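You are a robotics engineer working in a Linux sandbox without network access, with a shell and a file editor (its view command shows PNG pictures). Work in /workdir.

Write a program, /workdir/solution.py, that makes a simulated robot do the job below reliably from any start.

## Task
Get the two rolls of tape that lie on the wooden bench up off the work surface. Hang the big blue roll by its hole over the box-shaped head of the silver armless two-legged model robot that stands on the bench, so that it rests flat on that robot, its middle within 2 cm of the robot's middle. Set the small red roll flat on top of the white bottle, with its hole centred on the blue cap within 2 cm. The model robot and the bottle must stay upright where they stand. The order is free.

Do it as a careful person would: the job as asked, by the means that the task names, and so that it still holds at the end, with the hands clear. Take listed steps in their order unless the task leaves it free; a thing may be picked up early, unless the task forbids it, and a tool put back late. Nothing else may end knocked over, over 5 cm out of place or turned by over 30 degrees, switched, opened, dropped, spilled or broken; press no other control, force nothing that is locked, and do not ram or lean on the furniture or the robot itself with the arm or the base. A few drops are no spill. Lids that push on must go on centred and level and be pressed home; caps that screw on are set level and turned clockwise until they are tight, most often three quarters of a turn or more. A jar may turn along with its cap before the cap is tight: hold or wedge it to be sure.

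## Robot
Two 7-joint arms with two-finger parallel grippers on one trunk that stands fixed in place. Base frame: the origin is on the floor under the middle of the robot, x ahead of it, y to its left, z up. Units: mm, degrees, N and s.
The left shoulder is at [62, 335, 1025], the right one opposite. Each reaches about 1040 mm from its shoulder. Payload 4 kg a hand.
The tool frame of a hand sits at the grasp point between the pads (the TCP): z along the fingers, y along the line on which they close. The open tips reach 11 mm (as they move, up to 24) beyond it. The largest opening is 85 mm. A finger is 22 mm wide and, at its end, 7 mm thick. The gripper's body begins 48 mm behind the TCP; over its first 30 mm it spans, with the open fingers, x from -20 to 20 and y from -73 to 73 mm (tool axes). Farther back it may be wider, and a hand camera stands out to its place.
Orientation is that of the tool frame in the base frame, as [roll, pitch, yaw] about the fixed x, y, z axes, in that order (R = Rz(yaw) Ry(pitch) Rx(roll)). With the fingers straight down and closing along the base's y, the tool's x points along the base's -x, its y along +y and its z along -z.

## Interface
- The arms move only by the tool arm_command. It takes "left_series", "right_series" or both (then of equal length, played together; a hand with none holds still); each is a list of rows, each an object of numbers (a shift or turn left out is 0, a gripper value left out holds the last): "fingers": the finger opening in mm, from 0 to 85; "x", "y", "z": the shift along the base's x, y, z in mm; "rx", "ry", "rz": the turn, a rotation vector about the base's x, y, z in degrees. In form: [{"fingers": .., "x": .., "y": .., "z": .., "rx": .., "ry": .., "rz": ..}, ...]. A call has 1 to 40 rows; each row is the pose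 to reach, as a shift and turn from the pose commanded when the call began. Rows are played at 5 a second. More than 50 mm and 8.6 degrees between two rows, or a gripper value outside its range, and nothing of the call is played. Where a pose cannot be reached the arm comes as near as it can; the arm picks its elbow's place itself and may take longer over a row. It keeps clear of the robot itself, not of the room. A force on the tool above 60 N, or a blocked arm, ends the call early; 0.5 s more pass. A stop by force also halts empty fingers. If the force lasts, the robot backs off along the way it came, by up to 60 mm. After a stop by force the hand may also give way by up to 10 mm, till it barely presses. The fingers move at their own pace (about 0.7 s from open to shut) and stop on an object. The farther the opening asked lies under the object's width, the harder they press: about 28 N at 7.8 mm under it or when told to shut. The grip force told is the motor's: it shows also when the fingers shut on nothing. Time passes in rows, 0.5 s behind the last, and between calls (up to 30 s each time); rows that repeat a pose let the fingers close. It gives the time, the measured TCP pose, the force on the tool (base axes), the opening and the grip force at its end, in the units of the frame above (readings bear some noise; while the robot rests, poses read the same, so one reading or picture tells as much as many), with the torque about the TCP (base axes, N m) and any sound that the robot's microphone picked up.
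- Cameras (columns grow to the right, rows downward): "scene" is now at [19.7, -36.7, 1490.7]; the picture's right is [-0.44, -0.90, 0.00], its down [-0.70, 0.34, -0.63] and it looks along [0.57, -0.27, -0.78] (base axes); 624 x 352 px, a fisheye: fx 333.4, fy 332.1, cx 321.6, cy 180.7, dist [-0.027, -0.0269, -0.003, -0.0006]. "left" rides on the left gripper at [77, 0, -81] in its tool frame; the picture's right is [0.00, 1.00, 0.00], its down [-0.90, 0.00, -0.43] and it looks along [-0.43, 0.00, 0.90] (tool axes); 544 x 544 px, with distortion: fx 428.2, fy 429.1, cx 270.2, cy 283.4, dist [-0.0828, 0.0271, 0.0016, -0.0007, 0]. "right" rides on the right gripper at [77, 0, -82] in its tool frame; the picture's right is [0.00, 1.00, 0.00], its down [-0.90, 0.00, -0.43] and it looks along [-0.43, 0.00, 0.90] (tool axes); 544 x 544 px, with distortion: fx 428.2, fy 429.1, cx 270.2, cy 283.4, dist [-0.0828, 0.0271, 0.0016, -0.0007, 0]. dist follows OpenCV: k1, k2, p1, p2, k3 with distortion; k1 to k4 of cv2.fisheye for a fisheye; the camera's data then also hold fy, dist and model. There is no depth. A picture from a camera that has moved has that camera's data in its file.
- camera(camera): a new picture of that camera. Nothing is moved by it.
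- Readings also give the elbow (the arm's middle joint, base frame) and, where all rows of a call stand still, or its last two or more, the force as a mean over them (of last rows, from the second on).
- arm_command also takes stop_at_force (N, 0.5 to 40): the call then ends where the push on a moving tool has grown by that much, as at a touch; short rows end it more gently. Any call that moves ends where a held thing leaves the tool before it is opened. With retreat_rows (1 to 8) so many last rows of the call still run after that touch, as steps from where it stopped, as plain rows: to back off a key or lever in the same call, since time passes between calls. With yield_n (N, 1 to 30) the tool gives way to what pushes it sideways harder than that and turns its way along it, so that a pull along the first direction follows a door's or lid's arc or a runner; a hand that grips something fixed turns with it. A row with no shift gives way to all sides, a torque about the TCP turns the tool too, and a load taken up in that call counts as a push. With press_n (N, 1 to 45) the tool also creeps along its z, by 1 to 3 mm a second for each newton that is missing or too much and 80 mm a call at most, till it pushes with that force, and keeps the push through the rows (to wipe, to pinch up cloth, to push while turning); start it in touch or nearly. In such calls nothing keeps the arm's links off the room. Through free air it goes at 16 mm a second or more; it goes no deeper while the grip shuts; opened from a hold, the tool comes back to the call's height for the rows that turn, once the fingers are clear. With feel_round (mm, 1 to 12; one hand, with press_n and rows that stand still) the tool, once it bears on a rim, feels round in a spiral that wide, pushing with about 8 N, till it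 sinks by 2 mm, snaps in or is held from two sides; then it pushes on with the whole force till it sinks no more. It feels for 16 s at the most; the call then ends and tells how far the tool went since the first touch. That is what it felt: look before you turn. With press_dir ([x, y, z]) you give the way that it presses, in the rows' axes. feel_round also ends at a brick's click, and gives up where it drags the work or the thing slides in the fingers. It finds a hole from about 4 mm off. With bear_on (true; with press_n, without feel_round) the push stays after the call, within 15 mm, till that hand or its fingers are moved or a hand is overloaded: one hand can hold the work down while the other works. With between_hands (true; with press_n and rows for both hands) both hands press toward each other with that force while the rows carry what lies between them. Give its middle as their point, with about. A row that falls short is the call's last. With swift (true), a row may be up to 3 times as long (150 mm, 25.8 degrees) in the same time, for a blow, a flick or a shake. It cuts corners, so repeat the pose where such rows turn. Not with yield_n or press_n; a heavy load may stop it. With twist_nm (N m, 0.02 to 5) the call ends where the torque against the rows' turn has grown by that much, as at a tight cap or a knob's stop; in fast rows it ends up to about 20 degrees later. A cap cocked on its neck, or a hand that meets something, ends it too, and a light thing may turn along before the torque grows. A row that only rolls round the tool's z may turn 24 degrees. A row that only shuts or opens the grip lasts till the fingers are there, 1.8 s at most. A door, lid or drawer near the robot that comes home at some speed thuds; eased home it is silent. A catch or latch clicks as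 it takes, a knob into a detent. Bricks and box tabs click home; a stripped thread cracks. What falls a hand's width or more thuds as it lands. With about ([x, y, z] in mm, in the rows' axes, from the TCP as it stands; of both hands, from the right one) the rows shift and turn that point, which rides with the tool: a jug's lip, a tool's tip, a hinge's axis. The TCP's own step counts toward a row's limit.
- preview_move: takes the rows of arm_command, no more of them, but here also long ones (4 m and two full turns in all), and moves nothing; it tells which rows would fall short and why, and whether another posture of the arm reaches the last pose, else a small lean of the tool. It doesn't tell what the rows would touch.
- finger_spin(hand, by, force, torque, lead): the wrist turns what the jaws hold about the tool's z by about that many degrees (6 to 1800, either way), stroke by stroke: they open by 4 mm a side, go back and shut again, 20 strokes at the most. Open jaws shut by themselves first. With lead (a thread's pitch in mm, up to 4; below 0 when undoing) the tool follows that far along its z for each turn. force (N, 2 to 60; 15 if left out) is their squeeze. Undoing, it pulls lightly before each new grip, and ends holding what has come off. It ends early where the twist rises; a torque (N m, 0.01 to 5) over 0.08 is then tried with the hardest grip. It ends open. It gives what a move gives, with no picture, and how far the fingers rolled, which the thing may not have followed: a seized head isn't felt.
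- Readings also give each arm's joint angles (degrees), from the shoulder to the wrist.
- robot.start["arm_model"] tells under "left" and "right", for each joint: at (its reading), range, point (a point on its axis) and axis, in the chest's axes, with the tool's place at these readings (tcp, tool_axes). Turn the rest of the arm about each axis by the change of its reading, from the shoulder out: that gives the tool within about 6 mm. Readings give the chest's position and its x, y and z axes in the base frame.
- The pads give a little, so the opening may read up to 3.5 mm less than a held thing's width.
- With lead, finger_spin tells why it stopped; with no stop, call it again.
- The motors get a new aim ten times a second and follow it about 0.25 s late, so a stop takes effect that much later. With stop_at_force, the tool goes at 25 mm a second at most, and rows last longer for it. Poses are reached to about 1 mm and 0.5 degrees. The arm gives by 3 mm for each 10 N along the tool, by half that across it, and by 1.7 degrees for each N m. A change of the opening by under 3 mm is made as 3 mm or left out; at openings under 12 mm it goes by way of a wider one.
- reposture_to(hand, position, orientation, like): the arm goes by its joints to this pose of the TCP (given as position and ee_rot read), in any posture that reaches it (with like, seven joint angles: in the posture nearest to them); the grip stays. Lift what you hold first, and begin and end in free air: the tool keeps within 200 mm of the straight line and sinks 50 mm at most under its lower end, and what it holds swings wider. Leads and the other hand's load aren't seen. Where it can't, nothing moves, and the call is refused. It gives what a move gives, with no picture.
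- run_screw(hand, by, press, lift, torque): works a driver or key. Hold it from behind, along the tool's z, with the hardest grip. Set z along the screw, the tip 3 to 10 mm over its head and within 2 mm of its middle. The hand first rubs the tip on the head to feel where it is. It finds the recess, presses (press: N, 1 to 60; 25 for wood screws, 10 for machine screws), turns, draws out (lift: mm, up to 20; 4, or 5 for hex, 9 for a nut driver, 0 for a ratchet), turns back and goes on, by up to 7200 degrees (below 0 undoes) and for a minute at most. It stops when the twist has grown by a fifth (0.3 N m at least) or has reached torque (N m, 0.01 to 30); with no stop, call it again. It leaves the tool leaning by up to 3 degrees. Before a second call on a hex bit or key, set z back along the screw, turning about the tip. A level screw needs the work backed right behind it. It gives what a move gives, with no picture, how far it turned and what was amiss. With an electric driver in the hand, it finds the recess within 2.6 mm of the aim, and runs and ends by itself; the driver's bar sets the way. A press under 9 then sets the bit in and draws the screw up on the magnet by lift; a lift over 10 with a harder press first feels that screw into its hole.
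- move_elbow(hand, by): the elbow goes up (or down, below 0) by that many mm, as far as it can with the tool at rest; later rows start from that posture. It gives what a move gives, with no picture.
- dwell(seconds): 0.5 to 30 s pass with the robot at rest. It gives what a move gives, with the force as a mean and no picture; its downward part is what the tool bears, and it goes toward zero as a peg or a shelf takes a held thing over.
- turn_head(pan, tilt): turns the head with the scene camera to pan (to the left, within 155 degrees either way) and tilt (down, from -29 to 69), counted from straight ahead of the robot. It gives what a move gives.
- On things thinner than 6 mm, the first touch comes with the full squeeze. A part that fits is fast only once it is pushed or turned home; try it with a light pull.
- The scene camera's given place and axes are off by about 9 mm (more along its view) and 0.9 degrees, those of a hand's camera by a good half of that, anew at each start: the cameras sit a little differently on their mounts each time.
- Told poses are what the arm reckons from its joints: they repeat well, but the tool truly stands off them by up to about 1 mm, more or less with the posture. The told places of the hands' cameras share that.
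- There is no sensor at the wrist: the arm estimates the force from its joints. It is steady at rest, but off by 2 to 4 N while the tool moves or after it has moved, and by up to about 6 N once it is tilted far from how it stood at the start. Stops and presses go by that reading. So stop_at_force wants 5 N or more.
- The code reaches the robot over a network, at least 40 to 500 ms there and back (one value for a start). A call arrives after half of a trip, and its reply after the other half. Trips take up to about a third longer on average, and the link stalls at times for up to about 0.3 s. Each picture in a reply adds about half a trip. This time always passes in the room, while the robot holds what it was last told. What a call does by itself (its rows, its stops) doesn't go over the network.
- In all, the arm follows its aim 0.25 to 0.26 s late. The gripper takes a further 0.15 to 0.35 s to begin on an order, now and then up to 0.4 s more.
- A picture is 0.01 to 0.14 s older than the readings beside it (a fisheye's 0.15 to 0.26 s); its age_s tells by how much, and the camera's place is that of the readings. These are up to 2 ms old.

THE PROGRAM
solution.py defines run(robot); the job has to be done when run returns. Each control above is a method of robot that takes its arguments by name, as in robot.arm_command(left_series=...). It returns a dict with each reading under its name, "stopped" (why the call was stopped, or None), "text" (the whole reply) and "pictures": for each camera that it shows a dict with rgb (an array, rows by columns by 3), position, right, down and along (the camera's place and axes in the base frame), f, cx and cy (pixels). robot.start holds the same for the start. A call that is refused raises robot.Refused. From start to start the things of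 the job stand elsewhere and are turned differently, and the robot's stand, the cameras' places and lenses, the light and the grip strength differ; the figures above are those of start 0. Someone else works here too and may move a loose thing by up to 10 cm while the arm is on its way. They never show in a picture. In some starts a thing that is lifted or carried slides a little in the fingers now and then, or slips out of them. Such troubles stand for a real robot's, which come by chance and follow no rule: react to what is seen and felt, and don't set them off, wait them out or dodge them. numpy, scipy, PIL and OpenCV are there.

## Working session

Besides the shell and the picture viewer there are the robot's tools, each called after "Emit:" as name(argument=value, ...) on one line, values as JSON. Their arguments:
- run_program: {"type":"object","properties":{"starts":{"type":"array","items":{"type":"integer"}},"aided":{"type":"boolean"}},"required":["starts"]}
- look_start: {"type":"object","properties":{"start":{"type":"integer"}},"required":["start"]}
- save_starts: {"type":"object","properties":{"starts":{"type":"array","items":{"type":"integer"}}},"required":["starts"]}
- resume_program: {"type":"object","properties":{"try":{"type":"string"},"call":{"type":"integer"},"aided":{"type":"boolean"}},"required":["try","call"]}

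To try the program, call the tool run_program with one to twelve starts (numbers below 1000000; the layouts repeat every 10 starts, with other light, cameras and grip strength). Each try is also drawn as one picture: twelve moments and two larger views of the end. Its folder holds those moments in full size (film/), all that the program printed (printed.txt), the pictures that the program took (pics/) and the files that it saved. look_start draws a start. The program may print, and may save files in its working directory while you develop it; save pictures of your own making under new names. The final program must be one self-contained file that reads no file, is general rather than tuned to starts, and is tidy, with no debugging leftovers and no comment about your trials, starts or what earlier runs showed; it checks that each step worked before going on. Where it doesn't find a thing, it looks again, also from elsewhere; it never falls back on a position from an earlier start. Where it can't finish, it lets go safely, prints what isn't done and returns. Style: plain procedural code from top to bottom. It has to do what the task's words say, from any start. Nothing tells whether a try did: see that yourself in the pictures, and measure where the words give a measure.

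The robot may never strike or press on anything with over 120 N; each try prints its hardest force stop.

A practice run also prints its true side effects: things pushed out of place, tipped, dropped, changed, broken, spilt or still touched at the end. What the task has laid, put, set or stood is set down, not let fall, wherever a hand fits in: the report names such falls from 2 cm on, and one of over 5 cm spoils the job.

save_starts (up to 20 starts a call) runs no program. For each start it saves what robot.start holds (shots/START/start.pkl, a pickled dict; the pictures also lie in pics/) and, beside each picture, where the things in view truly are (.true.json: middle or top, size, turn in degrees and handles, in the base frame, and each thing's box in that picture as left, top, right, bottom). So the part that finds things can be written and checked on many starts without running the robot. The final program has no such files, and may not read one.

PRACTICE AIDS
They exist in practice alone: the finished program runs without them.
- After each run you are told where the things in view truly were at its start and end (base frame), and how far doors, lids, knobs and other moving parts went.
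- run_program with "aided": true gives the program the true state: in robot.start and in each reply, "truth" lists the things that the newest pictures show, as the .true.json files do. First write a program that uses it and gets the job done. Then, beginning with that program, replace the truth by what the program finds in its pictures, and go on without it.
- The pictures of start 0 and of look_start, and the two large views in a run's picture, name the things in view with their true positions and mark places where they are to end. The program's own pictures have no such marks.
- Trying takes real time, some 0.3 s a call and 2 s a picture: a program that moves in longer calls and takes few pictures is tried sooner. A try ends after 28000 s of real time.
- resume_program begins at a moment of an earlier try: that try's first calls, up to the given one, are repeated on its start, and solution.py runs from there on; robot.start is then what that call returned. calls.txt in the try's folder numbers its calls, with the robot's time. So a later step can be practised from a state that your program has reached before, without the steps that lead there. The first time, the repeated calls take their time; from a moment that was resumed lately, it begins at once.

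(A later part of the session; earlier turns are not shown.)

Emit:
run_program(starts=[310,311,312,313,314,315,316,317,318,319,326,323], aided=false)

```text
start 310: the program ran to its end; ended at 190 s after 86 calls; force stops 0; side effects: none; picture: runs/023_start310/film.png
truly, at the start (base frame, mm): masking tape middle [705.0, -142.0, 732.0], turned -91.0 degrees; linkage robot middle [752.0, -17.0, 897.0], turned 85.0 degrees; insulating tape middle [578.0, -21.0, 729.0], turned -83.0 degrees; alcohol bottle middle [670.0, 120.0, 794.0], turned -90.0 degrees; stilt robot head middle [426.0, 294.0, 1104.0], turned to -0.0 degrees (shut -60.0, open 60.0); stilt robot left arm middle [324.0, 318.0, 1051.0], turned to -0.0 degrees (shut 0.0, open 100.0); stilt robot middle [426.0, 290.0, 934.0], turned -90.0 degrees; linkage robot head middle [755.0, -18.0, 1091.0], turned to 0.0 degrees (shut -60.0, open 60.0)
truly, at the end (base frame, mm): masking tape middle [754.0, -12.0, 1082.0], turned -116.0 degrees; linkage robot middle [752.0, -17.0, 897.0], turned 85.0 degrees; insulating tape middle [670.0, 120.0, 851.0], turned -72.0 degrees; alcohol bottle middle [670.0, 120.0, 794.0], turned -90.0 degrees; stilt robot left arm middle [324.0, 318.0, 1051.0], turned to -0.0 degrees (shut 0.0, open 100.0); linkage robot head middle [755.0, -18.0, 1091.0], turned to 0.0 degrees (shut -60.0, open 60.0); stilt robot head middle [426.0, 294.0, 1104.0], turned to -0.0 degrees (shut -60.0, open 60.0); black robot left arm middle [691.0, -382.0, 1095.0], turned to -0.0 degrees (shut 0.0, open 100.0); black robot head middle [795.0, -367.0, 1147.0], turned to -0.0 degrees (shut -60.0, open 60.0); stilt robot middle [426.0, 290.0, 934.0], turned -90.0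 degrees; black robot right arm middle [898.0, -346.0, 1095.0], turned to -0.0 degrees (shut 0.0, open 100.0); black robot middle [777.0, -369.0, 930.0], turned -90.0 degrees; lid middle [670.0, 120.0, 863.0], turned -90.0 degrees
truly, parts that move: stilt robot head turns from -60 (shut) to 60 (open) degrees: -0 at the start, -0 to -0 on the way, -0 at the end; stilt robot left arm turns from 0 (shut) to 100 (open) degrees: -0 at the start, -0 to -0 on the way, -0 at the end; linkage robot head turns from -60 (shut) to 60 (open) degrees: 0 at the start, 0 to 0 on the way, 0 at the end; stilt robot right arm turns from 0 (shut) to 100 (open) degrees: -0 at the start, -0 to -0 on the way, -0 at the end; black robot left arm turns from 0 (shut) to 100 (open) degrees: -0 at the start, -0 to -0 on the way, -0 at the end; black robot head turns from -60 (shut) to 60 (open) degrees: -0 at the start, -0 to -0 on the way, -0 at the end; black robot right arm turns from 0 (shut) to 100 (open) degrees: -0 at the start, -0 to -0 on the way, -0 at the end; d string tuning peg turns from -180 (shut) to 180 (open) degrees: -0 at the start, -0 to -0 on the way, -0 at the end
red roll: it is not where it was
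Done: the blue roll is on the model robot
Done: the red roll is on the bottle

start 311: the program ran to its end; ended at 166 s after 86 calls; force stops 0; side effects: none; picture: runs/023_start311/film.png
truly, at the start (base frame, mm): masking tape middle [638.0, -80.0, 732.0], turned 167.0 degrees; linkage robot middle [777.0, 3.0, 897.0], turned 175.0 degrees; insulating tape middle [594.0, 62.0, 729.0], turned 38.0 degrees; alcohol bottle middle [670.0, 170.0, 794.0], turned -90.0 degrees; stilt robot head middle [426.0, 344.0, 1104.0], turned to -0.0 degrees (shut -60.0, open 60.0); stilt robot left arm middle [324.0, 368.0, 1051.0], turned to -0.0 degrees (shut 0.0, open 100.0); stilt robot right arm middle [530.0, 325.0, 1051.0], turned to -0.0 degrees (shut 0.0, open 100.0); stilt robot middle [426.0, 340.0, 934.0], turned -90.0 degrees
truly, at the end (base frame, mm): masking tape middle [779.0, -1.0, 1082.0], turned 133.0 degrees; linkage robot middle [777.0, 3.0, 897.0], turned 175.0 degrees; insulating tape middle [670.0, 170.0, 850.0], turned 60.0 degrees; alcohol bottle middle [670.0, 170.0, 794.0], turned -90.0 degrees; stilt robot left arm middle [324.0, 368.0, 1051.0], turned to -0.0 degrees (shut 0.0, open 100.0); black robot left arm middle [691.0, -333.0, 1095.0], turned to -0.0 degrees (shut 0.0, open 100.0); linkage robot head middle [778.0, 6.0, 1091.0], turned to 0.0 degrees (shut -60.0, open 60.0); stilt robot head middle [426.0, 344.0, 1104.0], turned to -0.0 degrees (shut -60.0, open 60.0); black robot head middle [795.0, -317.0, 1147.0], turned to -0.0 degrees (shut -60.0, open 60.0); stilt robot middle [426.0, 340.0, 934.0], turned -90.0 degrees; black robot right arm middle [898.0, -296.0, 1095.0], turned to -0.0 degrees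 (shut 0.0, open 100.0); stilt robot right arm middle [530.0, 325.0, 1051.0], turned to -0.0 degrees (shut 0.0, open 100.0); black robot middle [777.0, -319.0, 930.0], turned -90.0 degrees
truly, parts that move: stilt robot head turns from -60 (shut) to 60 (open) degrees: -0 at the start, -0 to -0 on the way, -0 at the end; stilt robot left arm turns from 0 (shut) to 100 (open) degrees: -0 at the start, -0 to -0 on the way, -0 at the end; stilt robot right arm turns from 0 (shut) to 100 (open) degrees: -0 at the start, -0 to -0 on the way, -0 at the end; linkage robot head turns from -60 (shut) to 60 (open) degrees: 0 at the start, 0 to 0 on the way, 0 at the end; black robot left arm turns from 0 (shut) to 100 (open) degrees: -0 at the start, -0 to -0 on the way, -0 at the end; black robot head turns from -60 (shut) to 60 (open) degrees: -0 at the start, -0 to -0 on the way, -0 at the end; black robot right arm turns from 0 (shut) to 100 (open) degrees: -0 at the start, -0 to -0 on the way, -0 at the end; d string tuning peg turns from -180 (shut) to 180 (open) degrees: -0 at the start, -0 to -0 on the way, -0 at the end
blue roll: it is not where it was
Done: the blue roll is on the model robot
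Done: the red roll is on the bottle

start 312: the program ran to its end; ended at 167 s after 79 calls; force stops 0; side effects: none; picture: runs/023_start312/film.png
truly, at the start (base frame, mm): masking tape middle [700.0, -170.0, 732.0], turned -90.0 degrees; linkage robot middle [862.0, -51.0, 897.0], turned 152.0 degrees; insulating tape middle [714.0, -1.0, 729.0], turned 104.0 degrees; alcohol bottle middle [720.0, 120.0, 794.0], turned -90.0 degrees; stilt robot head middle [476.0, 294.0, 1104.0], turned to -0.0 degrees (shut -60.0, open 60.0); stilt robot left arm middle [374.0, 318.0, 1051.0], turned to -0.0 degrees (shut 0.0, open 100.0); stilt robot middle [476.0, 290.0, 934.0], turned -90.0 degrees
truly, at the end (base frame, mm): masking tape middle [864.0, -57.0, 1082.0], turned -105.0 degrees; linkage robot middle [862.0, -51.0, 897.0], turned 152.0 degrees; insulating tape middle [720.0, 120.0, 850.0], turned 61.0 degrees; alcohol bottle middle [720.0, 120.0, 794.0], turned -90.0 degrees; stilt robot left arm middle [374.0, 318.0, 1051.0], turned to -0.0 degrees (shut 0.0, open 100.0); stilt robot head middle [476.0, 294.0, 1104.0], turned to -0.0 degrees (shut -60.0, open 60.0); linkage robot head middle [864.0, -49.0, 1091.0], turned to 0.0 degrees (shut -60.0, open 60.0); black robot left arm middle [741.0, -383.0, 1095.0], turned to -0.0 degrees (shut 0.0, open 100.0); black robot head middle [845.0, -367.0, 1147.0], turned to -0.0 degrees (shut -60.0, open 60.0); stilt robot middle [476.0, 290.0, 934.0], turned -90.0 degrees; black robot middle [827.0, -369.0, 930.0], turned -90.0 degrees
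truly, parts that move: stilt robot head turns from -60 (shut) to 60 (open) degrees: -0 at the start, -0 to -0 on the way, -0 at the end; stilt robot left arm turns from 0 (shut) to 100 (open) degrees: -0 at the start, -0 to -0 on the way, -0 at the end; stilt robot right arm turns from 0 (shut) to 100 (open) degrees: -0 at the start, -0 to -0 on the way, -0 at the end; linkage robot head turns from -60 (shut) to 60 (open) degrees: 0 at the start, 0 to 0 on the way, 0 at the end; black robot left arm turns from 0 (shut) to 100 (open) degrees: -0 at the start, -0 to -0 on the way, -0 at the end; black robot head turns from -60 (shut) to 60 (open) degrees: -0 at the start, -0 to -0 on the way, -0 at the end; black robot right arm turns from 0 (shut) to 100 (open) degrees: -0 at the start, -0 to -0 on the way, -0 at the end; d string tuning peg turns from -180 (shut) to 180 (open) degrees: -0 at the start, -0 to -0 on the way, -0 at the end
Done: the blue roll is on the model robot
Done: the red roll is on the bottle

start 313: the program ran to its end; ended at 173 s after 89 calls; force stops 0; side effects: none; picture: runs/023_start313/film.png
truly, at the start (base frame, mm): masking tape middle [684.0, -134.0, 732.0], turned 123.0 degrees; linkage robot middle [850.0, -54.0, 897.0], turned 161.0 degrees; insulating tape middle [715.0, 1.0, 729.0], turned -104.0 degrees; alcohol bottle middle [720.0, 120.0, 794.0], turned -90.0 degrees; stilt robot head middle [476.0, 294.0, 1104.0], turned to -0.0 degrees (shut -60.0, open 60.0); stilt robot left arm middle [374.0, 318.0, 1051.0], turned to -0.0 degrees (shut 0.0, open 100.0); stilt robot middle [476.0, 290.0, 934.0], turned -90.0 degrees
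truly, at the end (base frame, mm): masking tape middle [855.0, -60.0, 1082.0], turned 171.0 degrees; linkage robot middle [850.0, -54.0, 897.0], turned 161.0 degrees; insulating tape middle [720.0, 120.0, 851.0], turned -99.0 degrees; alcohol bottle middle [720.0, 120.0, 794.0], turned -90.0 degrees; stilt robot left arm middle [374.0, 318.0, 1051.0], turned to -0.0 degrees (shut 0.0, open 100.0); linkage robot head middle [851.0, -52.0, 1091.0], turned to 0.0 degrees (shut -60.0, open 60.0); stilt robot head middle [476.0, 294.0, 1104.0], turned to -0.0 degrees (shut -60.0, open 60.0); black robot left arm middle [741.0, -382.0, 1095.0], turned to -0.0 degrees (shut 0.0, open 100.0); black robot head middle [845.0, -367.0, 1147.0], turned to -0.0 degrees (shut -60.0, open 60.0); stilt robot middle [476.0, 290.0, 934.0], turned -90.0 degrees; black robot middle [827.0, -369.0, 930.0], turned -90.0 degrees
truly, parts that move: stilt robot head turns from -60 (shut) to 60 (open) degrees: -0 at the start, -0 to -0 on the way, -0 at the end; stilt robot left arm turns from 0 (shut) to 100 (open) degrees: -0 at the start, -0 to -0 on the way, -0 at the end; stilt robot right arm turns from 0 (shut) to 100 (open) degrees: -0 at the start, -0 to -0 on the way, -0 at the end; linkage robot head turns from -60 (shut) to 60 (open) degrees: 0 at the start, 0 to 0 on the way, 0 at the end; black robot head turns from -60 (shut) to 60 (open) degrees: -0 at the start, -0 to -0 on the way, -0 at the end; black robot left arm turns from 0 (shut) to 100 (open) degrees: -0 at the start, -0 to -0 on the way, -0 at the end; black robot right arm turns from 0 (shut) to 100 (open) degrees: -0 at the start, -0 to -0 on the way, -0 at the end; d string tuning peg turns from -180 (shut) to 180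 (open) degrees: -0 at the start, -0 to -0 on the way, -0 at the end
blue roll: it is not where it was
Done: the blue roll is on the model robot
Done: the red roll is on the bottle

start 314: the program ran to its end; ended at 158 s after 79 calls; force stops 0; side effects: none; picture: runs/023_start314/film.png
truly, at the start (base frame, mm): masking tape middle [675.0, -143.0, 732.0], turned 8.0 degrees; linkage robot middle [865.0, -32.0, 897.0], turned -90.0 degrees; insulating tape middle [694.0, -11.0, 729.0], turned 25.0 degrees; alcohol bottle middle [720.0, 120.0, 794.0], turned -90.0 degrees; stilt robot head middle [476.0, 294.0, 1104.0], turned to -0.0 degrees (shut -60.0, open 60.0); stilt robot left arm middle [374.0, 318.0, 1051.0], turned to -0.0 degrees (shut 0.0, open 100.0); stilt robot middle [476.0, 290.0, 934.0], turned -90.0 degrees; stilt robot right arm middle [580.0, 275.0, 1051.0], turned to -0.0 degrees (shut 0.0, open 100.0)
truly, at the end (base frame, mm): masking tape middle [865.0, -38.0, 1082.0], turned 11.0 degrees; linkage robot middle [865.0, -32.0, 897.0], turned -90.0 degrees; insulating tape middle [719.0, 120.0, 850.0], turned 29.0 degrees; alcohol bottle middle [720.0, 120.0, 794.0], turned -90.0 degrees; stilt robot left arm middle [374.0, 318.0, 1051.0], turned to -0.0 degrees (shut 0.0, open 100.0); stilt robot head middle [476.0, 294.0, 1104.0], turned to -0.0 degrees (shut -60.0, open 60.0); linkage robot head middle [862.0, -31.0, 1091.0], turned to -0.0 degrees (shut -60.0, open 60.0); black robot left arm middle [741.0, -382.0, 1095.0], turned to -0.0 degrees (shut 0.0, open 100.0); black robot head middle [845.0, -367.0, 1147.0], turned to -0.0 degrees (shut -60.0, open 60.0); stilt robot middle [476.0,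 290.0, 934.0], turned -90.0 degrees; stilt robot right arm middle [580.0, 275.0, 1051.0], turned to -0.0 degrees (shut 0.0, open 100.0); black robot right arm middle [948.0, -346.0, 1095.0], turned to -0.0 degrees (shut 0.0, open 100.0)
truly, parts that move: stilt robot head turns from -60 (shut) to 60 (open) degrees: -0 at the start, -0 to -0 on the way, -0 at the end; stilt robot left arm turns from 0 (shut) to 100 (open) degrees: -0 at the start, -0 to -0 on the way, -0 at the end; stilt robot right arm turns from 0 (shut) to 100 (open) degrees: -0 at the start, -0 to -0 on the way, -0 at the end; black robot left arm turns from 0 (shut) to 100 (open) degrees: -0 at the start, -0 to -0 on the way, -0 at the end; linkage robot head turns from -60 (shut) to 60 (open) degrees: 0 at the start, 0 to 0 on the way, -0 at the end; black robot head turns from -60 (shut) to 60 (open) degrees: -0 at the start, -0 to -0 on the way, -0 at the end; black robot right arm turns from 0 (shut) to 100 (open) degrees: -0 at the start, -0 to -0 on the way, -0 at the end; bicycle robot head turns from -60 (shut) to 60 (open) degrees: 0 at the start, 0 to 0 on the way, 0 at the end
Done: the blue roll is on the model robot
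Done: the red roll is on the bottle

start 315: the program ran to its end; ended at 188 s after 89 calls; force stops 0; side effects: none; picture: runs/023_start315/film.png
truly, at the start (base frame, mm): masking tape middle [650.0, -170.0, 732.0], turned -90.0 degrees; linkage robot middle [815.0, -32.0, 897.0], turned -90.0 degrees; insulating tape middle [635.0, -42.0, 729.0], turned -170.0 degrees; alcohol bottle middle [670.0, 120.0, 794.0], turned -90.0 degrees; stilt robot head middle [426.0, 294.0, 1104.0], turned to -0.0 degrees (shut -60.0, open 60.0); stilt robot left arm middle [324.0, 318.0, 1051.0], turned to -0.0 degrees (shut 0.0, open 100.0); stilt robot middle [426.0, 290.0, 934.0], turned -90.0 degrees
truly, at the end (base frame, mm): masking tape middle [812.0, -39.0, 1082.0], turned -90.0 degrees; linkage robot middle [815.0, -32.0, 897.0], turned -90.0 degrees; insulating tape middle [670.0, 120.0, 851.0], turned -110.0 degrees; alcohol bottle middle [670.0, 120.0, 794.0], turned -90.0 degrees; stilt robot left arm middle [324.0, 318.0, 1051.0], turned to -0.0 degrees (shut 0.0, open 100.0); stilt robot head middle [426.0, 294.0, 1104.0], turned to -0.0 degrees (shut -60.0, open 60.0); linkage robot head middle [812.0, -31.0, 1091.0], turned to 0.0 degrees (shut -60.0, open 60.0); black robot left arm middle [691.0, -383.0, 1095.0], turned to -0.0 degrees (shut 0.0, open 100.0); black robot head middle [795.0, -367.0, 1147.0], turned to -0.0 degrees (shut -60.0, open 60.0); stilt robot middle [426.0, 290.0, 934.0], turned -90.0 degrees; black robot right arm middle [898.0, -346.0, 1095.0], turned to -0.0 degrees (shut 0.0, open 100.0); black robot middle [777.0, -369.0, 930.0], turned -90.0 degrees; lid middle [670.0, 120.0, 863.0], turned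 -90.0 degrees
truly, parts that move: stilt robot head turns from -60 (shut) to 60 (open) degrees: -0 at the start, -0 to -0 on the way, -0 at the end; stilt robot left arm turns from 0 (shut) to 100 (open) degrees: -0 at the start, -0 to -0 on the way, -0 at the end; linkage robot head turns from -60 (shut) to 60 (open) degrees: 0 at the start, 0 to 0 on the way, 0 at the end; stilt robot right arm turns from 0 (shut) to 100 (open) degrees: -0 at the start, -0 to -0 on the way, -0 at the end; black robot left arm turns from 0 (shut) to 100 (open) degrees: -0 at the start, -0 to -0 on the way, -0 at the end; black robot head turns from -60 (shut) to 60 (open) degrees: -0 at the start, -0 to -0 on the way, -0 at the end; black robot right arm turns from 0 (shut) to 100 (open) degrees: -0 at the start, -0 to -0 on the way, -0 at the end; bicycle robot head turns from -60 (shut) to 60 (open) degrees: 0 at the start, 0 to 0 on the way, 0 at the end
blue roll: it is not where it was
Done: the blue roll is on the model robot
Done: the red roll is on the bottle

start 316: the program ran to its end; ended at 215 s after 103 calls; force stops 0; side effects: none; picture: runs/023_start316/film.png
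truly, at the start (base frame, mm): masking tape middle [650.0, -120.0, 732.0], turned -90.0 degrees; linkage robot middle [810.0, -23.0, 897.0], turned -7.0 degrees; insulating tape middle [684.0, 56.0, 729.0], turned 137.0 degrees; alcohol bottle middle [585.0, 52.0, 794.0], turned -42.0 degrees; stilt robot head middle [426.0, 344.0, 1104.0], turned to -0.0 degrees (shut -60.0, open 60.0); stilt robot left arm middle [324.0, 368.0, 1051.0], turned to -0.0 degrees (shut 0.0, open 100.0); stilt robot right arm middle [530.0, 325.0, 1051.0], turned to -0.0 degrees (shut 0.0, open 100.0); stilt robot middle [426.0, 340.0, 934.0], turned -90.0 degrees; lid middle [585.0, 52.0, 863.0], turned -42.0 degrees
truly, at the end (base frame, mm): masking tape middle [809.0, -36.0, 1082.0], turned -92.0 degrees; linkage robot middle [810.0, -23.0, 897.0], turned -7.0 degrees; insulating tape middle [585.0, 52.0, 850.0], turned 138.0 degrees; alcohol bottle middle [585.0, 52.0, 794.0], turned -42.0 degrees; stilt robot left arm middle [324.0, 368.0, 1051.0], turned to -0.0 degrees (shut 0.0, open 100.0); black robot left arm middle [691.0, -333.0, 1095.0], turned to -0.0 degrees (shut 0.0, open 100.0); stilt robot head middle [426.0, 344.0, 1104.0], turned to -0.0 degrees (shut -60.0, open 60.0); linkage robot head middle [809.0, -26.0, 1091.0], turned to 0.0 degrees (shut -60.0, open 60.0); black robot head middle [795.0, -317.0, 1147.0], turned to -0.0 degrees (shut -60.0, open 60.0); stilt robot middle [426.0, 340.0, 934.0], turned -90.0 degrees; stilt robot right arm middle [530.0, 325.0, 1051.0], turned to -0.0 degrees (shut 0.0, open 100.0); black robot middle [777.0, -319.0, 930.0], turned -90.0 degrees; lid middle [585.0, 52.0, 863.0], turned -42.0 degrees
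truly, parts that move: stilt robot head turns from -60 (shut) to 60 (open) degrees: -0 at the start, -0 to -0 on the way, -0 at the end; stilt robot left arm turns from 0 (shut) to 100 (open) degrees: -0 at the start, -0 to -0 on the way, -0 at the end; stilt robot right arm turns from 0 (shut) to 100 (open) degrees: -0 at the start, -0 to -0 on the way, -0 at the end; linkage robot head turns from -60 (shut) to 60 (open) degrees: 0 at the start, 0 to 0 on the way, 0 at the end; black robot left arm turns from 0 (shut) to 100 (open) degrees: -0 at the start, -0 to -0 on the way, -0 at the end; black robot head turns from -60 (shut) to 60 (open) degrees: -0 at the start, -0 to -0 on the way, -0 at the end; black robot right arm turns from 0 (shut) to 100 (open) degrees: -0 at the start, -0 to -0 on the way, -0 at the end; d string tuning peg turns from -180 (shut) to 180 (open) degrees: -0 at the start, -0 to -0 on the way, -0 at the end
blue roll: it is not where it was
Done: the blue roll is on the model robot
Done: the red roll is on the bottle

start 317: the program ran to its end; ended at 149 s after 79 calls; force stops 0; side effects: none; picture: runs/023_start317/film.png
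truly, at the start (base frame, mm): masking tape middle [677.0, -182.0, 732.0], turned -88.0 degrees; linkage robot middle [842.0, -179.0, 897.0], turned 109.0 degrees; insulating tape middle [718.0, -49.0, 729.0], turned 150.0 degrees; alcohol bottle middle [720.0, 70.0, 794.0], turned -90.0 degrees; stilt robot head middle [476.0, 244.0, 1104.0], turned to -0.0 degrees (shut -60.0, open 60.0); stilt robot left arm middle [374.0, 268.0, 1051.0], turned to -0.0 degrees (shut 0.0, open 100.0); stilt robot right arm middle [580.0, 225.0, 1051.0], turned to -0.0 degrees (shut 0.0, open 100.0); stilt robot middle [476.0, 240.0, 934.0], turned -90.0 degrees
truly, at the end (base frame, mm): masking tape middle [839.0, -172.0, 1082.0], turned -72.0 degrees; linkage robot middle [842.0, -179.0, 897.0], turned 109.0 degrees; insulating tape middle [720.0, 70.0, 850.0], turned -178.0 degrees; alcohol bottle middle [720.0, 70.0, 794.0], turned -90.0 degrees; stilt robot left arm middle [374.0, 268.0, 1051.0], turned to -0.0 degrees (shut 0.0, open 100.0); linkage robot head middle [845.0, -179.0, 1091.0], turned to 0.0 degrees (shut -60.0, open 60.0); stilt robot head middle [476.0, 244.0, 1104.0], turned to -0.0 degrees (shut -60.0, open 60.0); black robot left arm middle [741.0, -433.0, 1095.0], turned to -0.0 degrees (shut 0.0, open 100.0); black robot head middle [845.0, -417.0, 1147.0], turned to -0.0 degrees (shut -60.0, open 60.0); stilt robot right arm middle [580.0, 225.0, 1051.0], turned to -0.0 degrees (shut 0.0, open 100.0); stilt robot middle [476.0, 240.0, 934.0], turned -90.0 degrees; lid middle [720.0, 70.0, 863.0], turned -90.0 degrees
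truly, parts that move: stilt robot head turns from -60 (shut) to 60 (open) degrees: -0 at the start, -0 to -0 on the way, -0 at the end; stilt robot left arm turns from 0 (shut) to 100 (open) degrees: -0 at the start, -0 to -0 on the way, -0 at the end; stilt robot right arm turns from 0 (shut) to 100 (open) degrees: -0 at the start, -0 to -0 on the way, -0 at the end; linkage robot head turns from -60 (shut) to 60 (open) degrees: 0 at the start, 0 to 0 on the way, 0 at the end; black robot left arm turns from 0 (shut) to 100 (open) degrees: -0 at the start, -0 to -0 on the way, -0 at the end; black robot head turns from -60 (shut) to 60 (open) degrees: -0 at the start, -0 to -0 on the way, -0 at the end; black robot right arm turns from 0 (shut) to 100 (open) degrees: -0 at the start, -0 to -0 on the way, -0 at the end; d string tuning peg turns from -180 (shut) to 180 (open) degrees: -0 at the start, -0 to -0 on the way, -0 at the end
Done: the blue roll is on the model robot
Done: the red roll is on the bottle

start 318: the program ran to its end; ended at 161 s after 86 calls; force stops 0; side effects: none; picture: runs/023_start318/film.png
truly, at the start (base frame, mm): masking tape middle [700.0, -170.0, 732.0], turned -90.0 degrees; linkage robot middle [797.0, -31.0, 897.0], turned -88.0 degrees; insulating tape middle [638.0, -12.0, 729.0], turned -51.0 degrees; alcohol bottle middle [720.0, 120.0, 794.0], turned -90.0 degrees; stilt robot head middle [476.0, 294.0, 1104.0], turned to -0.0 degrees (shut -60.0, open 60.0); stilt robot left arm middle [374.0, 318.0, 1051.0], turned to -0.0 degrees (shut 0.0, open 100.0); stilt robot middle [476.0, 290.0, 934.0], turned -90.0 degrees; stilt robot right arm middle [580.0, 275.0, 1051.0], turned to -0.0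 degrees (shut 0.0, open 100.0)
truly, at the end (base frame, mm): masking tape middle [789.0, -21.0, 1082.0], turned -99.0 degrees; linkage robot middle [797.0, -31.0, 897.0], turned -88.0 degrees; insulating tape middle [720.0, 120.0, 851.0], turned -36.0 degrees; alcohol bottle middle [720.0, 120.0, 794.0], turned -90.0 degrees; linkage robot head middle [794.0, -31.0, 1091.0], turned to 0.0 degrees (shut -60.0, open 60.0); stilt robot left arm middle [374.0, 318.0, 1051.0], turned to -0.0 degrees (shut 0.0, open 100.0); stilt robot head middle [476.0, 294.0, 1104.0], turned to -0.0 degrees (shut -60.0, open 60.0); black robot left arm middle [741.0, -383.0, 1095.0], turned to -0.0 degrees (shut 0.0, open 100.0); black robot head middle [845.0, -367.0, 1147.0], turned to -0.0 degrees (shut -60.0, open 60.0); stilt robot middle [476.0, 290.0, 934.0], turned -90.0 degrees; stilt robot right arm middle [580.0, 275.0, 1051.0], turned to -0.0 degrees (shut 0.0, open 100.0); black robot middle [827.0, -369.0, 930.0], turned -90.0 degrees
truly, parts that move: stilt robot head turns from -60 (shut) to 60 (open) degrees: -0 at the start, -0 to -0 on the way, -0 at the end; stilt robot left arm turns from 0 (shut) to 100 (open) degrees: -0 at the start, -0 to -0 on the way, -0 at the end; stilt robot right arm turns from 0 (shut) to 100 (open) degrees: -0 at the start, -0 to -0 on the way, -0 at the end; black robot left arm turns from 0 (shut) to 100 (open) degrees: -0 at the start, -0 to -0 on the way, -0 at the end; linkage robot head turns from -60 (shut) to 60 (open) degrees: 0 at the start, 0 to 0 on the way, 0 at the end; black robot head turns from -60 (shut) to 60 (open) degrees: -0 at the start, -0 to -0 on the way, -0 at the end; black robot right arm turns from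 0 (shut) to 100 (open) degrees: -0 at the start, -0 to -0 on the way, -0 at the end; d string tuning peg turns from -180 (shut) to 180 (open) degrees: -0 at the start, -0 to -0 on the way, -0 at the end
red roll: it is not where it was
Done: the blue roll is on the model robot
Done: the red roll is on the bottle

start 319: the program ran to its end; ended at 184 s after 79 calls; force stops 0; side effects: none; picture: runs/023_start319/film.png
truly, at the start (base frame, mm): masking tape middle [630.0, -133.0, 732.0], turned -37.0 degrees; linkage robot middle [813.0, -78.0, 897.0], turned -180.0 degrees; insulating tape middle [598.0, 19.0, 729.0], turned 123.0 degrees; alcohol bottle middle [670.0, 120.0, 794.0], turned -90.0 degrees; stilt robot head middle [426.0, 294.0, 1104.0], turned to -0.0 degrees (shut -60.0, open 60.0); stilt robot left arm middle [324.0, 318.0, 1051.0], turned to -0.0 degrees (shut 0.0, open 100.0); stilt robot middle [426.0, 290.0, 934.0], turned -90.0 degrees; black robot left arm middle [691.0, -383.0, 1095.0], turned to -0.0 degrees (shut 0.0, open 100.0)
truly, at the end (base frame, mm): masking tape middle [811.0, -68.0, 1082.0], turned -37.0 degrees; linkage robot middle [813.0, -78.0, 897.0], turned -180.0 degrees; insulating tape middle [669.0, 120.0, 851.0], turned 129.0 degrees; alcohol bottle middle [670.0, 120.0, 794.0], turned -90.0 degrees; stilt robot left arm middle [324.0, 318.0, 1051.0], turned to -0.0 degrees (shut 0.0, open 100.0); linkage robot head middle [814.0, -75.0, 1091.0], turned to -0.0 degrees (shut -60.0, open 60.0); stilt robot head middle [426.0, 294.0, 1104.0], turned to -0.0 degrees (shut -60.0, open 60.0); black robot left arm middle [691.0, -383.0, 1095.0], turned to -0.0 degrees (shut 0.0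, open 100.0); black robot head middle [795.0, -367.0, 1147.0], turned to -0.0 degrees (shut -60.0, open 60.0); stilt robot middle [426.0, 290.0, 934.0], turned -90.0 degrees; black robot right arm middle [898.0, -346.0, 1095.0], turned to -0.0 degrees (shut 0.0, open 100.0); black robot middle [777.0, -369.0, 930.0], turned -90.0 degrees; lid middle [670.0, 120.0, 863.0], turned -90.0 degrees
truly, parts that move: stilt robot head turns from -60 (shut) to 60 (open) degrees: -0 at the start, -0 to -0 on the way, -0 at the end; stilt robot left arm turns from 0 (shut) to 100 (open) degrees: -0 at the start, -0 to -0 on the way, -0 at the end; black robot left arm turns from 0 (shut) to 100 (open) degrees: -0 at the start, -0 to -0 on the way, -0 at the end; linkage robot head turns from -60 (shut) to 60 (open) degrees: 0 at the start, 0 to 0 on the way, -0 at the end; stilt robot right arm turns from 0 (shut) to 100 (open) degrees: -0 at the start, -0 to -0 on the way, -0 at the end; black robot head turns from -60 (shut) to 60 (open) degrees: -0 at the start, -0 to -0 on the way, -0 at the end; black robot right arm turns from 0 (shut) to 100 (open) degrees: -0 at the start, -0 to -0 on the way, -0 at the end; d string tuning peg turns from -180 (shut) to 180 (open) degrees: -0 at the start, -0 to -0 on the way, -0 at the end
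Done: the blue roll is on the model robot
Done: the red roll is on the bottle

start 326: the program ran to its end; ended at 348 s after 147 calls; force stops 0; side effects: none; picture: runs/023_start326/film.png
truly, at the start (base frame, mm): masking tape middle [650.0, -120.0, 732.0], turned -90.0 degrees; linkage robot middle [810.0, -23.0, 897.0], turned -7.0 degrees; insulating tape middle [684.0, 56.0, 729.0], turned 137.0 degrees; alcohol bottle middle [585.0, 52.0, 794.0], turned -42.0 degrees; stilt robot head middle [426.0, 344.0, 1104.0], turned to -0.0 degrees (shut -60.0, open 60.0); stilt robot left arm middle [324.0, 368.0, 1051.0], turned to -0.0 degrees (shut 0.0, open 100.0); stilt robot middle [426.0, 340.0, 934.0], turned -90.0 degrees; lid middle [585.0, 52.0, 863.0], turned -42.0 degrees; black robot left arm middle [691.0, -333.0, 1095.0], turned to -0.0 degrees (shut 0.0, open 100.0)
truly, at the end (base frame, mm): masking tape middle [806.0, -34.0, 1082.0], turned -92.0 degrees; linkage robot middle [810.0, -23.0, 897.0], turned -7.0 degrees; insulating tape middle [585.0, 52.0, 850.0], turned 138.0 degrees; alcohol bottle middle [585.0, 52.0, 794.0], turned -42.0 degrees; stilt robot left arm middle [324.0, 368.0, 1051.0], turned to -0.0 degrees (shut 0.0, open 100.0); black robot left arm middle [691.0, -333.0, 1095.0], turned to -0.0 degrees (shut 0.0, open 100.0); stilt robot head middle [426.0, 344.0, 1104.0], turned to -0.0 degrees (shut -60.0, open 60.0); linkage robot head middle [809.0, -26.0, 1091.0], turned to -0.0 degrees (shut -60.0, open 60.0); black robot head middle [795.0, -317.0, 1147.0], turned to -0.0 degrees (shut -60.0, open 60.0); stilt robot middle [426.0, 340.0, 934.0], turned -90.0 degrees; black robot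 right arm middle [898.0, -296.0, 1095.0], turned to -0.0 degrees (shut 0.0, open 100.0); black robot middle [777.0, -319.0, 930.0], turned -90.0 degrees; lid middle [585.0, 52.0, 863.0], turned -42.0 degrees
truly, parts that move: stilt robot head turns from -60 (shut) to 60 (open) degrees: -0 at the start, -0 to -0 on the way, -0 at the end; stilt robot left arm turns from 0 (shut) to 100 (open) degrees: -0 at the start, -0 to -0 on the way, -0 at the end; black robot left arm turns from 0 (shut) to 100 (open) degrees: -0 at the start, -0 to -0 on the way, -0 at the end; black robot head turns from -60 (shut) to 60 (open) degrees: -0 at the start, -0 to -0 on the way, -0 at the end; linkage robot head turns from -60 (shut) to 60 (open) degrees: 0 at the start, 0 to 0 on the way, -0 at the end; stilt robot right arm turns from 0 (shut) to 100 (open) degrees: -0 at the start, -0 to -0 on the way, -0 at the end; black robot right arm turns from 0 (shut) to 100 (open) degrees: -0 at the start, -0 to -0 on the way, -0 at the end; d string tuning peg turns from -180 (shut) to 180 (open) degrees: -0 at the start, -0 to -0 on the way, -0 at the end
blue roll: it needs another grip
red roll: it slipped out of the fingers
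red roll: it has slid too far in the fingers
Done: the blue roll is on the model robot
Done: the red roll is on the bottle

start 323: the program ran to its end; ended at 168 s after 86 calls; force stops 0; side effects: none; picture: runs/023_start323/film.png
truly, at the start (base frame, mm): masking tape middle [684.0, -134.0, 732.0], turned 123.0 degrees; linkage robot middle [850.0, -54.0, 897.0], turned 161.0 degrees; insulating tape middle [715.0, 1.0, 729.0], turned -104.0 degrees; alcohol bottle middle [720.0, 120.0, 794.0], turned -90.0 degrees; stilt robot head middle [476.0, 294.0, 1104.0], turned to -0.0 degrees (shut -60.0, open 60.0); stilt robot left arm middle [374.0, 318.0, 1051.0], turned to -0.0 degrees (shut 0.0, open 100.0); stilt robot middle [476.0, 290.0, 934.0], turned -90.0 degrees
truly, at the end (base frame, mm): masking tape middle [853.0, -60.0, 1082.0], turned 127.0 degrees; linkage robot middle [850.0, -54.0, 897.0], turned 161.0 degrees; insulating tape middle [720.0, 120.0, 851.0], turned -98.0 degrees; alcohol bottle middle [720.0, 120.0, 794.0], turned -90.0 degrees; stilt robot left arm middle [374.0, 318.0, 1051.0], turned to -0.0 degrees (shut 0.0, open 100.0); linkage robot head middle [851.0, -52.0, 1091.0], turned to -0.0 degrees (shut -60.0, open 60.0); stilt robot head middle [476.0, 294.0, 1104.0], turned to -0.0 degrees (shut -60.0, open 60.0); black robot left arm middle [741.0, -382.0, 1095.0], turned to -0.0 degrees (shut 0.0, open 100.0); black robot head middle [845.0, -367.0, 1147.0], turned to -0.0 degrees (shut -60.0, open 60.0); stilt robot middle [476.0, 290.0, 934.0], turned -90.0 degrees
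truly, parts that move: stilt robot head turns from -60 (shut) to 60 (open) degrees: -0 at the start, -0 to -0 on the way, -0 at the end; stilt robot left arm turns from 0 (shut) to 100 (open) degrees: -0 at the start, -0 to -0 on the way, -0 at the end; black robot left arm turns from 0 (shut) to 100 (open) degrees: -0 at the start, -0 to -0 on the way, -0 at the end; stilt robot right arm turns from 0 (shut) to 100 (open) degrees: -0 at the start, -0 to -0 on the way, -0 at the end; linkage robot head turns from -60 (shut) to 60 (open) degrees: 0 at the start, 0 to 0 on the way, -0 at the end; black robot head turns from -60 (shut) to 60 (open) degrees: -0 at the start, -0 to -0 on the way, -0 at the end; black robot right arm turns from 0 (shut) to 100 (open) degrees: -0 at the start, -0 to -0 on the way, -0 at the end; d string tuning peg turns from -180 (shut) to 180 (open) degrees: -0 at the start, -0 to -0 on the way, -0 at the end
blue roll: it is not where it was
Done: the blue roll is on the model robot
Done: the red roll is on the bottle
```

View /workdir/runs/023_start326/film.png

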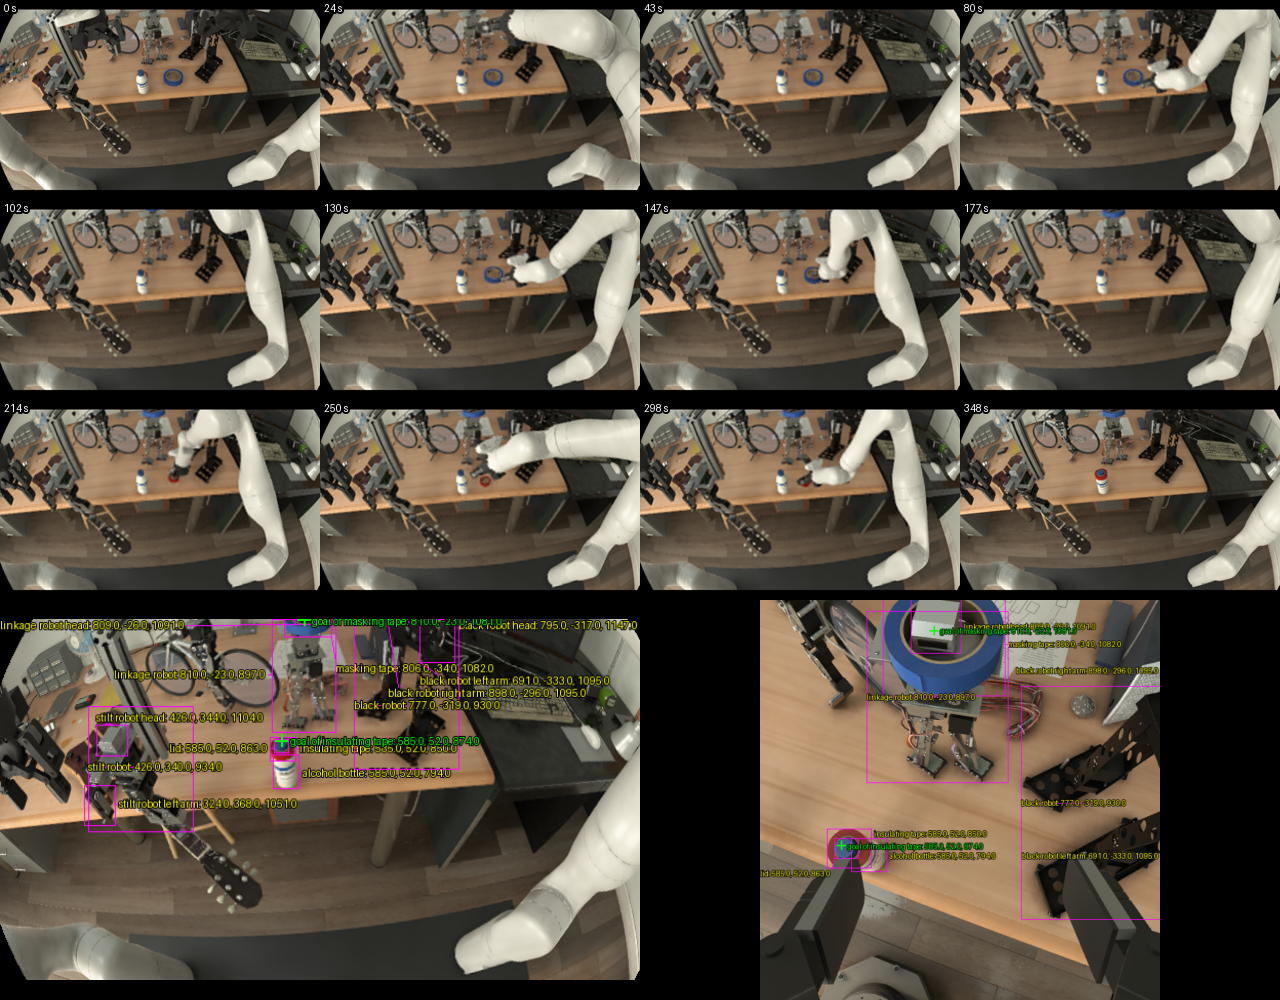

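```bash
cd /workdir && cmp solution.py runs/023_start326/solution.py && cmp solution.py runs/022_start200/solution.py && echo same-as-tested; grep -n -i "open(\|pickle\|truth\|\.load\|sleep\|start [0-9]\|trial\|debug" solution.py; awk 'length>110' solution.py | wc -l; python -m pyflakes solution.py 2>&1 | head; grep -n "print(" solution.py; grep -n "#" solution.py | grep -v -- "-----"; grep -c "" solution.py; grep -H "slipped\|slid\|another" runs/02[23]_*/printed.txt
```

```text
same-as-tested
0
python3.13: No module named pyflakes
806:    print(f'The {thing["name"]} is not to be found.')
982:            print(f'{roll["name"]}: {trouble}')
998:        print(f'Stopped: {trouble}')
1001:        print(state.format(roll['name']), 'on the', stand['name'])
21:# For every thing, 'level' is the height of its origin over the bench, and 'spread' is how far a guess
22:# of its pose may be off (shifts, turns). A sighting needs a 'share' of its edge points in view to
23:# match, and at 'least' so many. A roll's origin is its middle; 'outer', 'core' and 'hole' are radii.
28:# The bottle's origin is the top of its cap, the model's is the top of its shoulder plate.
29:# A roll rests with its middle 'seat' over that origin, and is free of the stand 'rise' higher up.
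37:# Ways to hold a roll: by its wall (side -1 or 1) or across (side 0), with the pads 'depth' down it
38:# and 'play' between them beforehand. The snug way needs the least room, but only serves to shift a roll.
50:# The arm and the hand.
198:# An outline lists the edges of a thing as seen from an eye point, in the thing's own axes.
199:# An edge is (points, map). The map is higher on the left of the edge, going along the points.
334:# Pictures are laid onto a level plane. There a thing of that height has its true shape and place.
432:        # The small cap tells its direction well but not its distance, so its height settles that.
479:# Options are compared by cost: 0 is comfortable, and from 1 on something touches or is out of reach.
561:        # What starts out right beside an obstacle may take a few steps to get clear of it.
686:# Places from which to survey the bench, as (position, azimuth, tilt): a first set and a spare one.
922:        # The roll now rings the head or the cap, so even a loose one is best taken on down.
993:        # The second round checks that both rolls still sit, and makes up for what the first one missed.
1001
runs/022_start201/printed.txt:blue roll: it slipped out of the fingers
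runs/022_start203/printed.txt:red roll: it slipped out of the fingers
runs/022_start204/printed.txt:blue roll: it slipped out of the fingers
runs/022_start205/printed.txt:red roll: it slipped out of the fingers
runs/022_start206/printed.txt:red roll: it slipped out of the fingers
runs/022_start209/printed.txt:blue roll: it has slid too far in the fingers
runs/023_start326/printed.txt:blue roll: it needs another grip
runs/023_start326/printed.txt:red roll: it slipped out of the fingers
runs/023_start326/printed.txt:red roll: it has slid too far in the fingers
```

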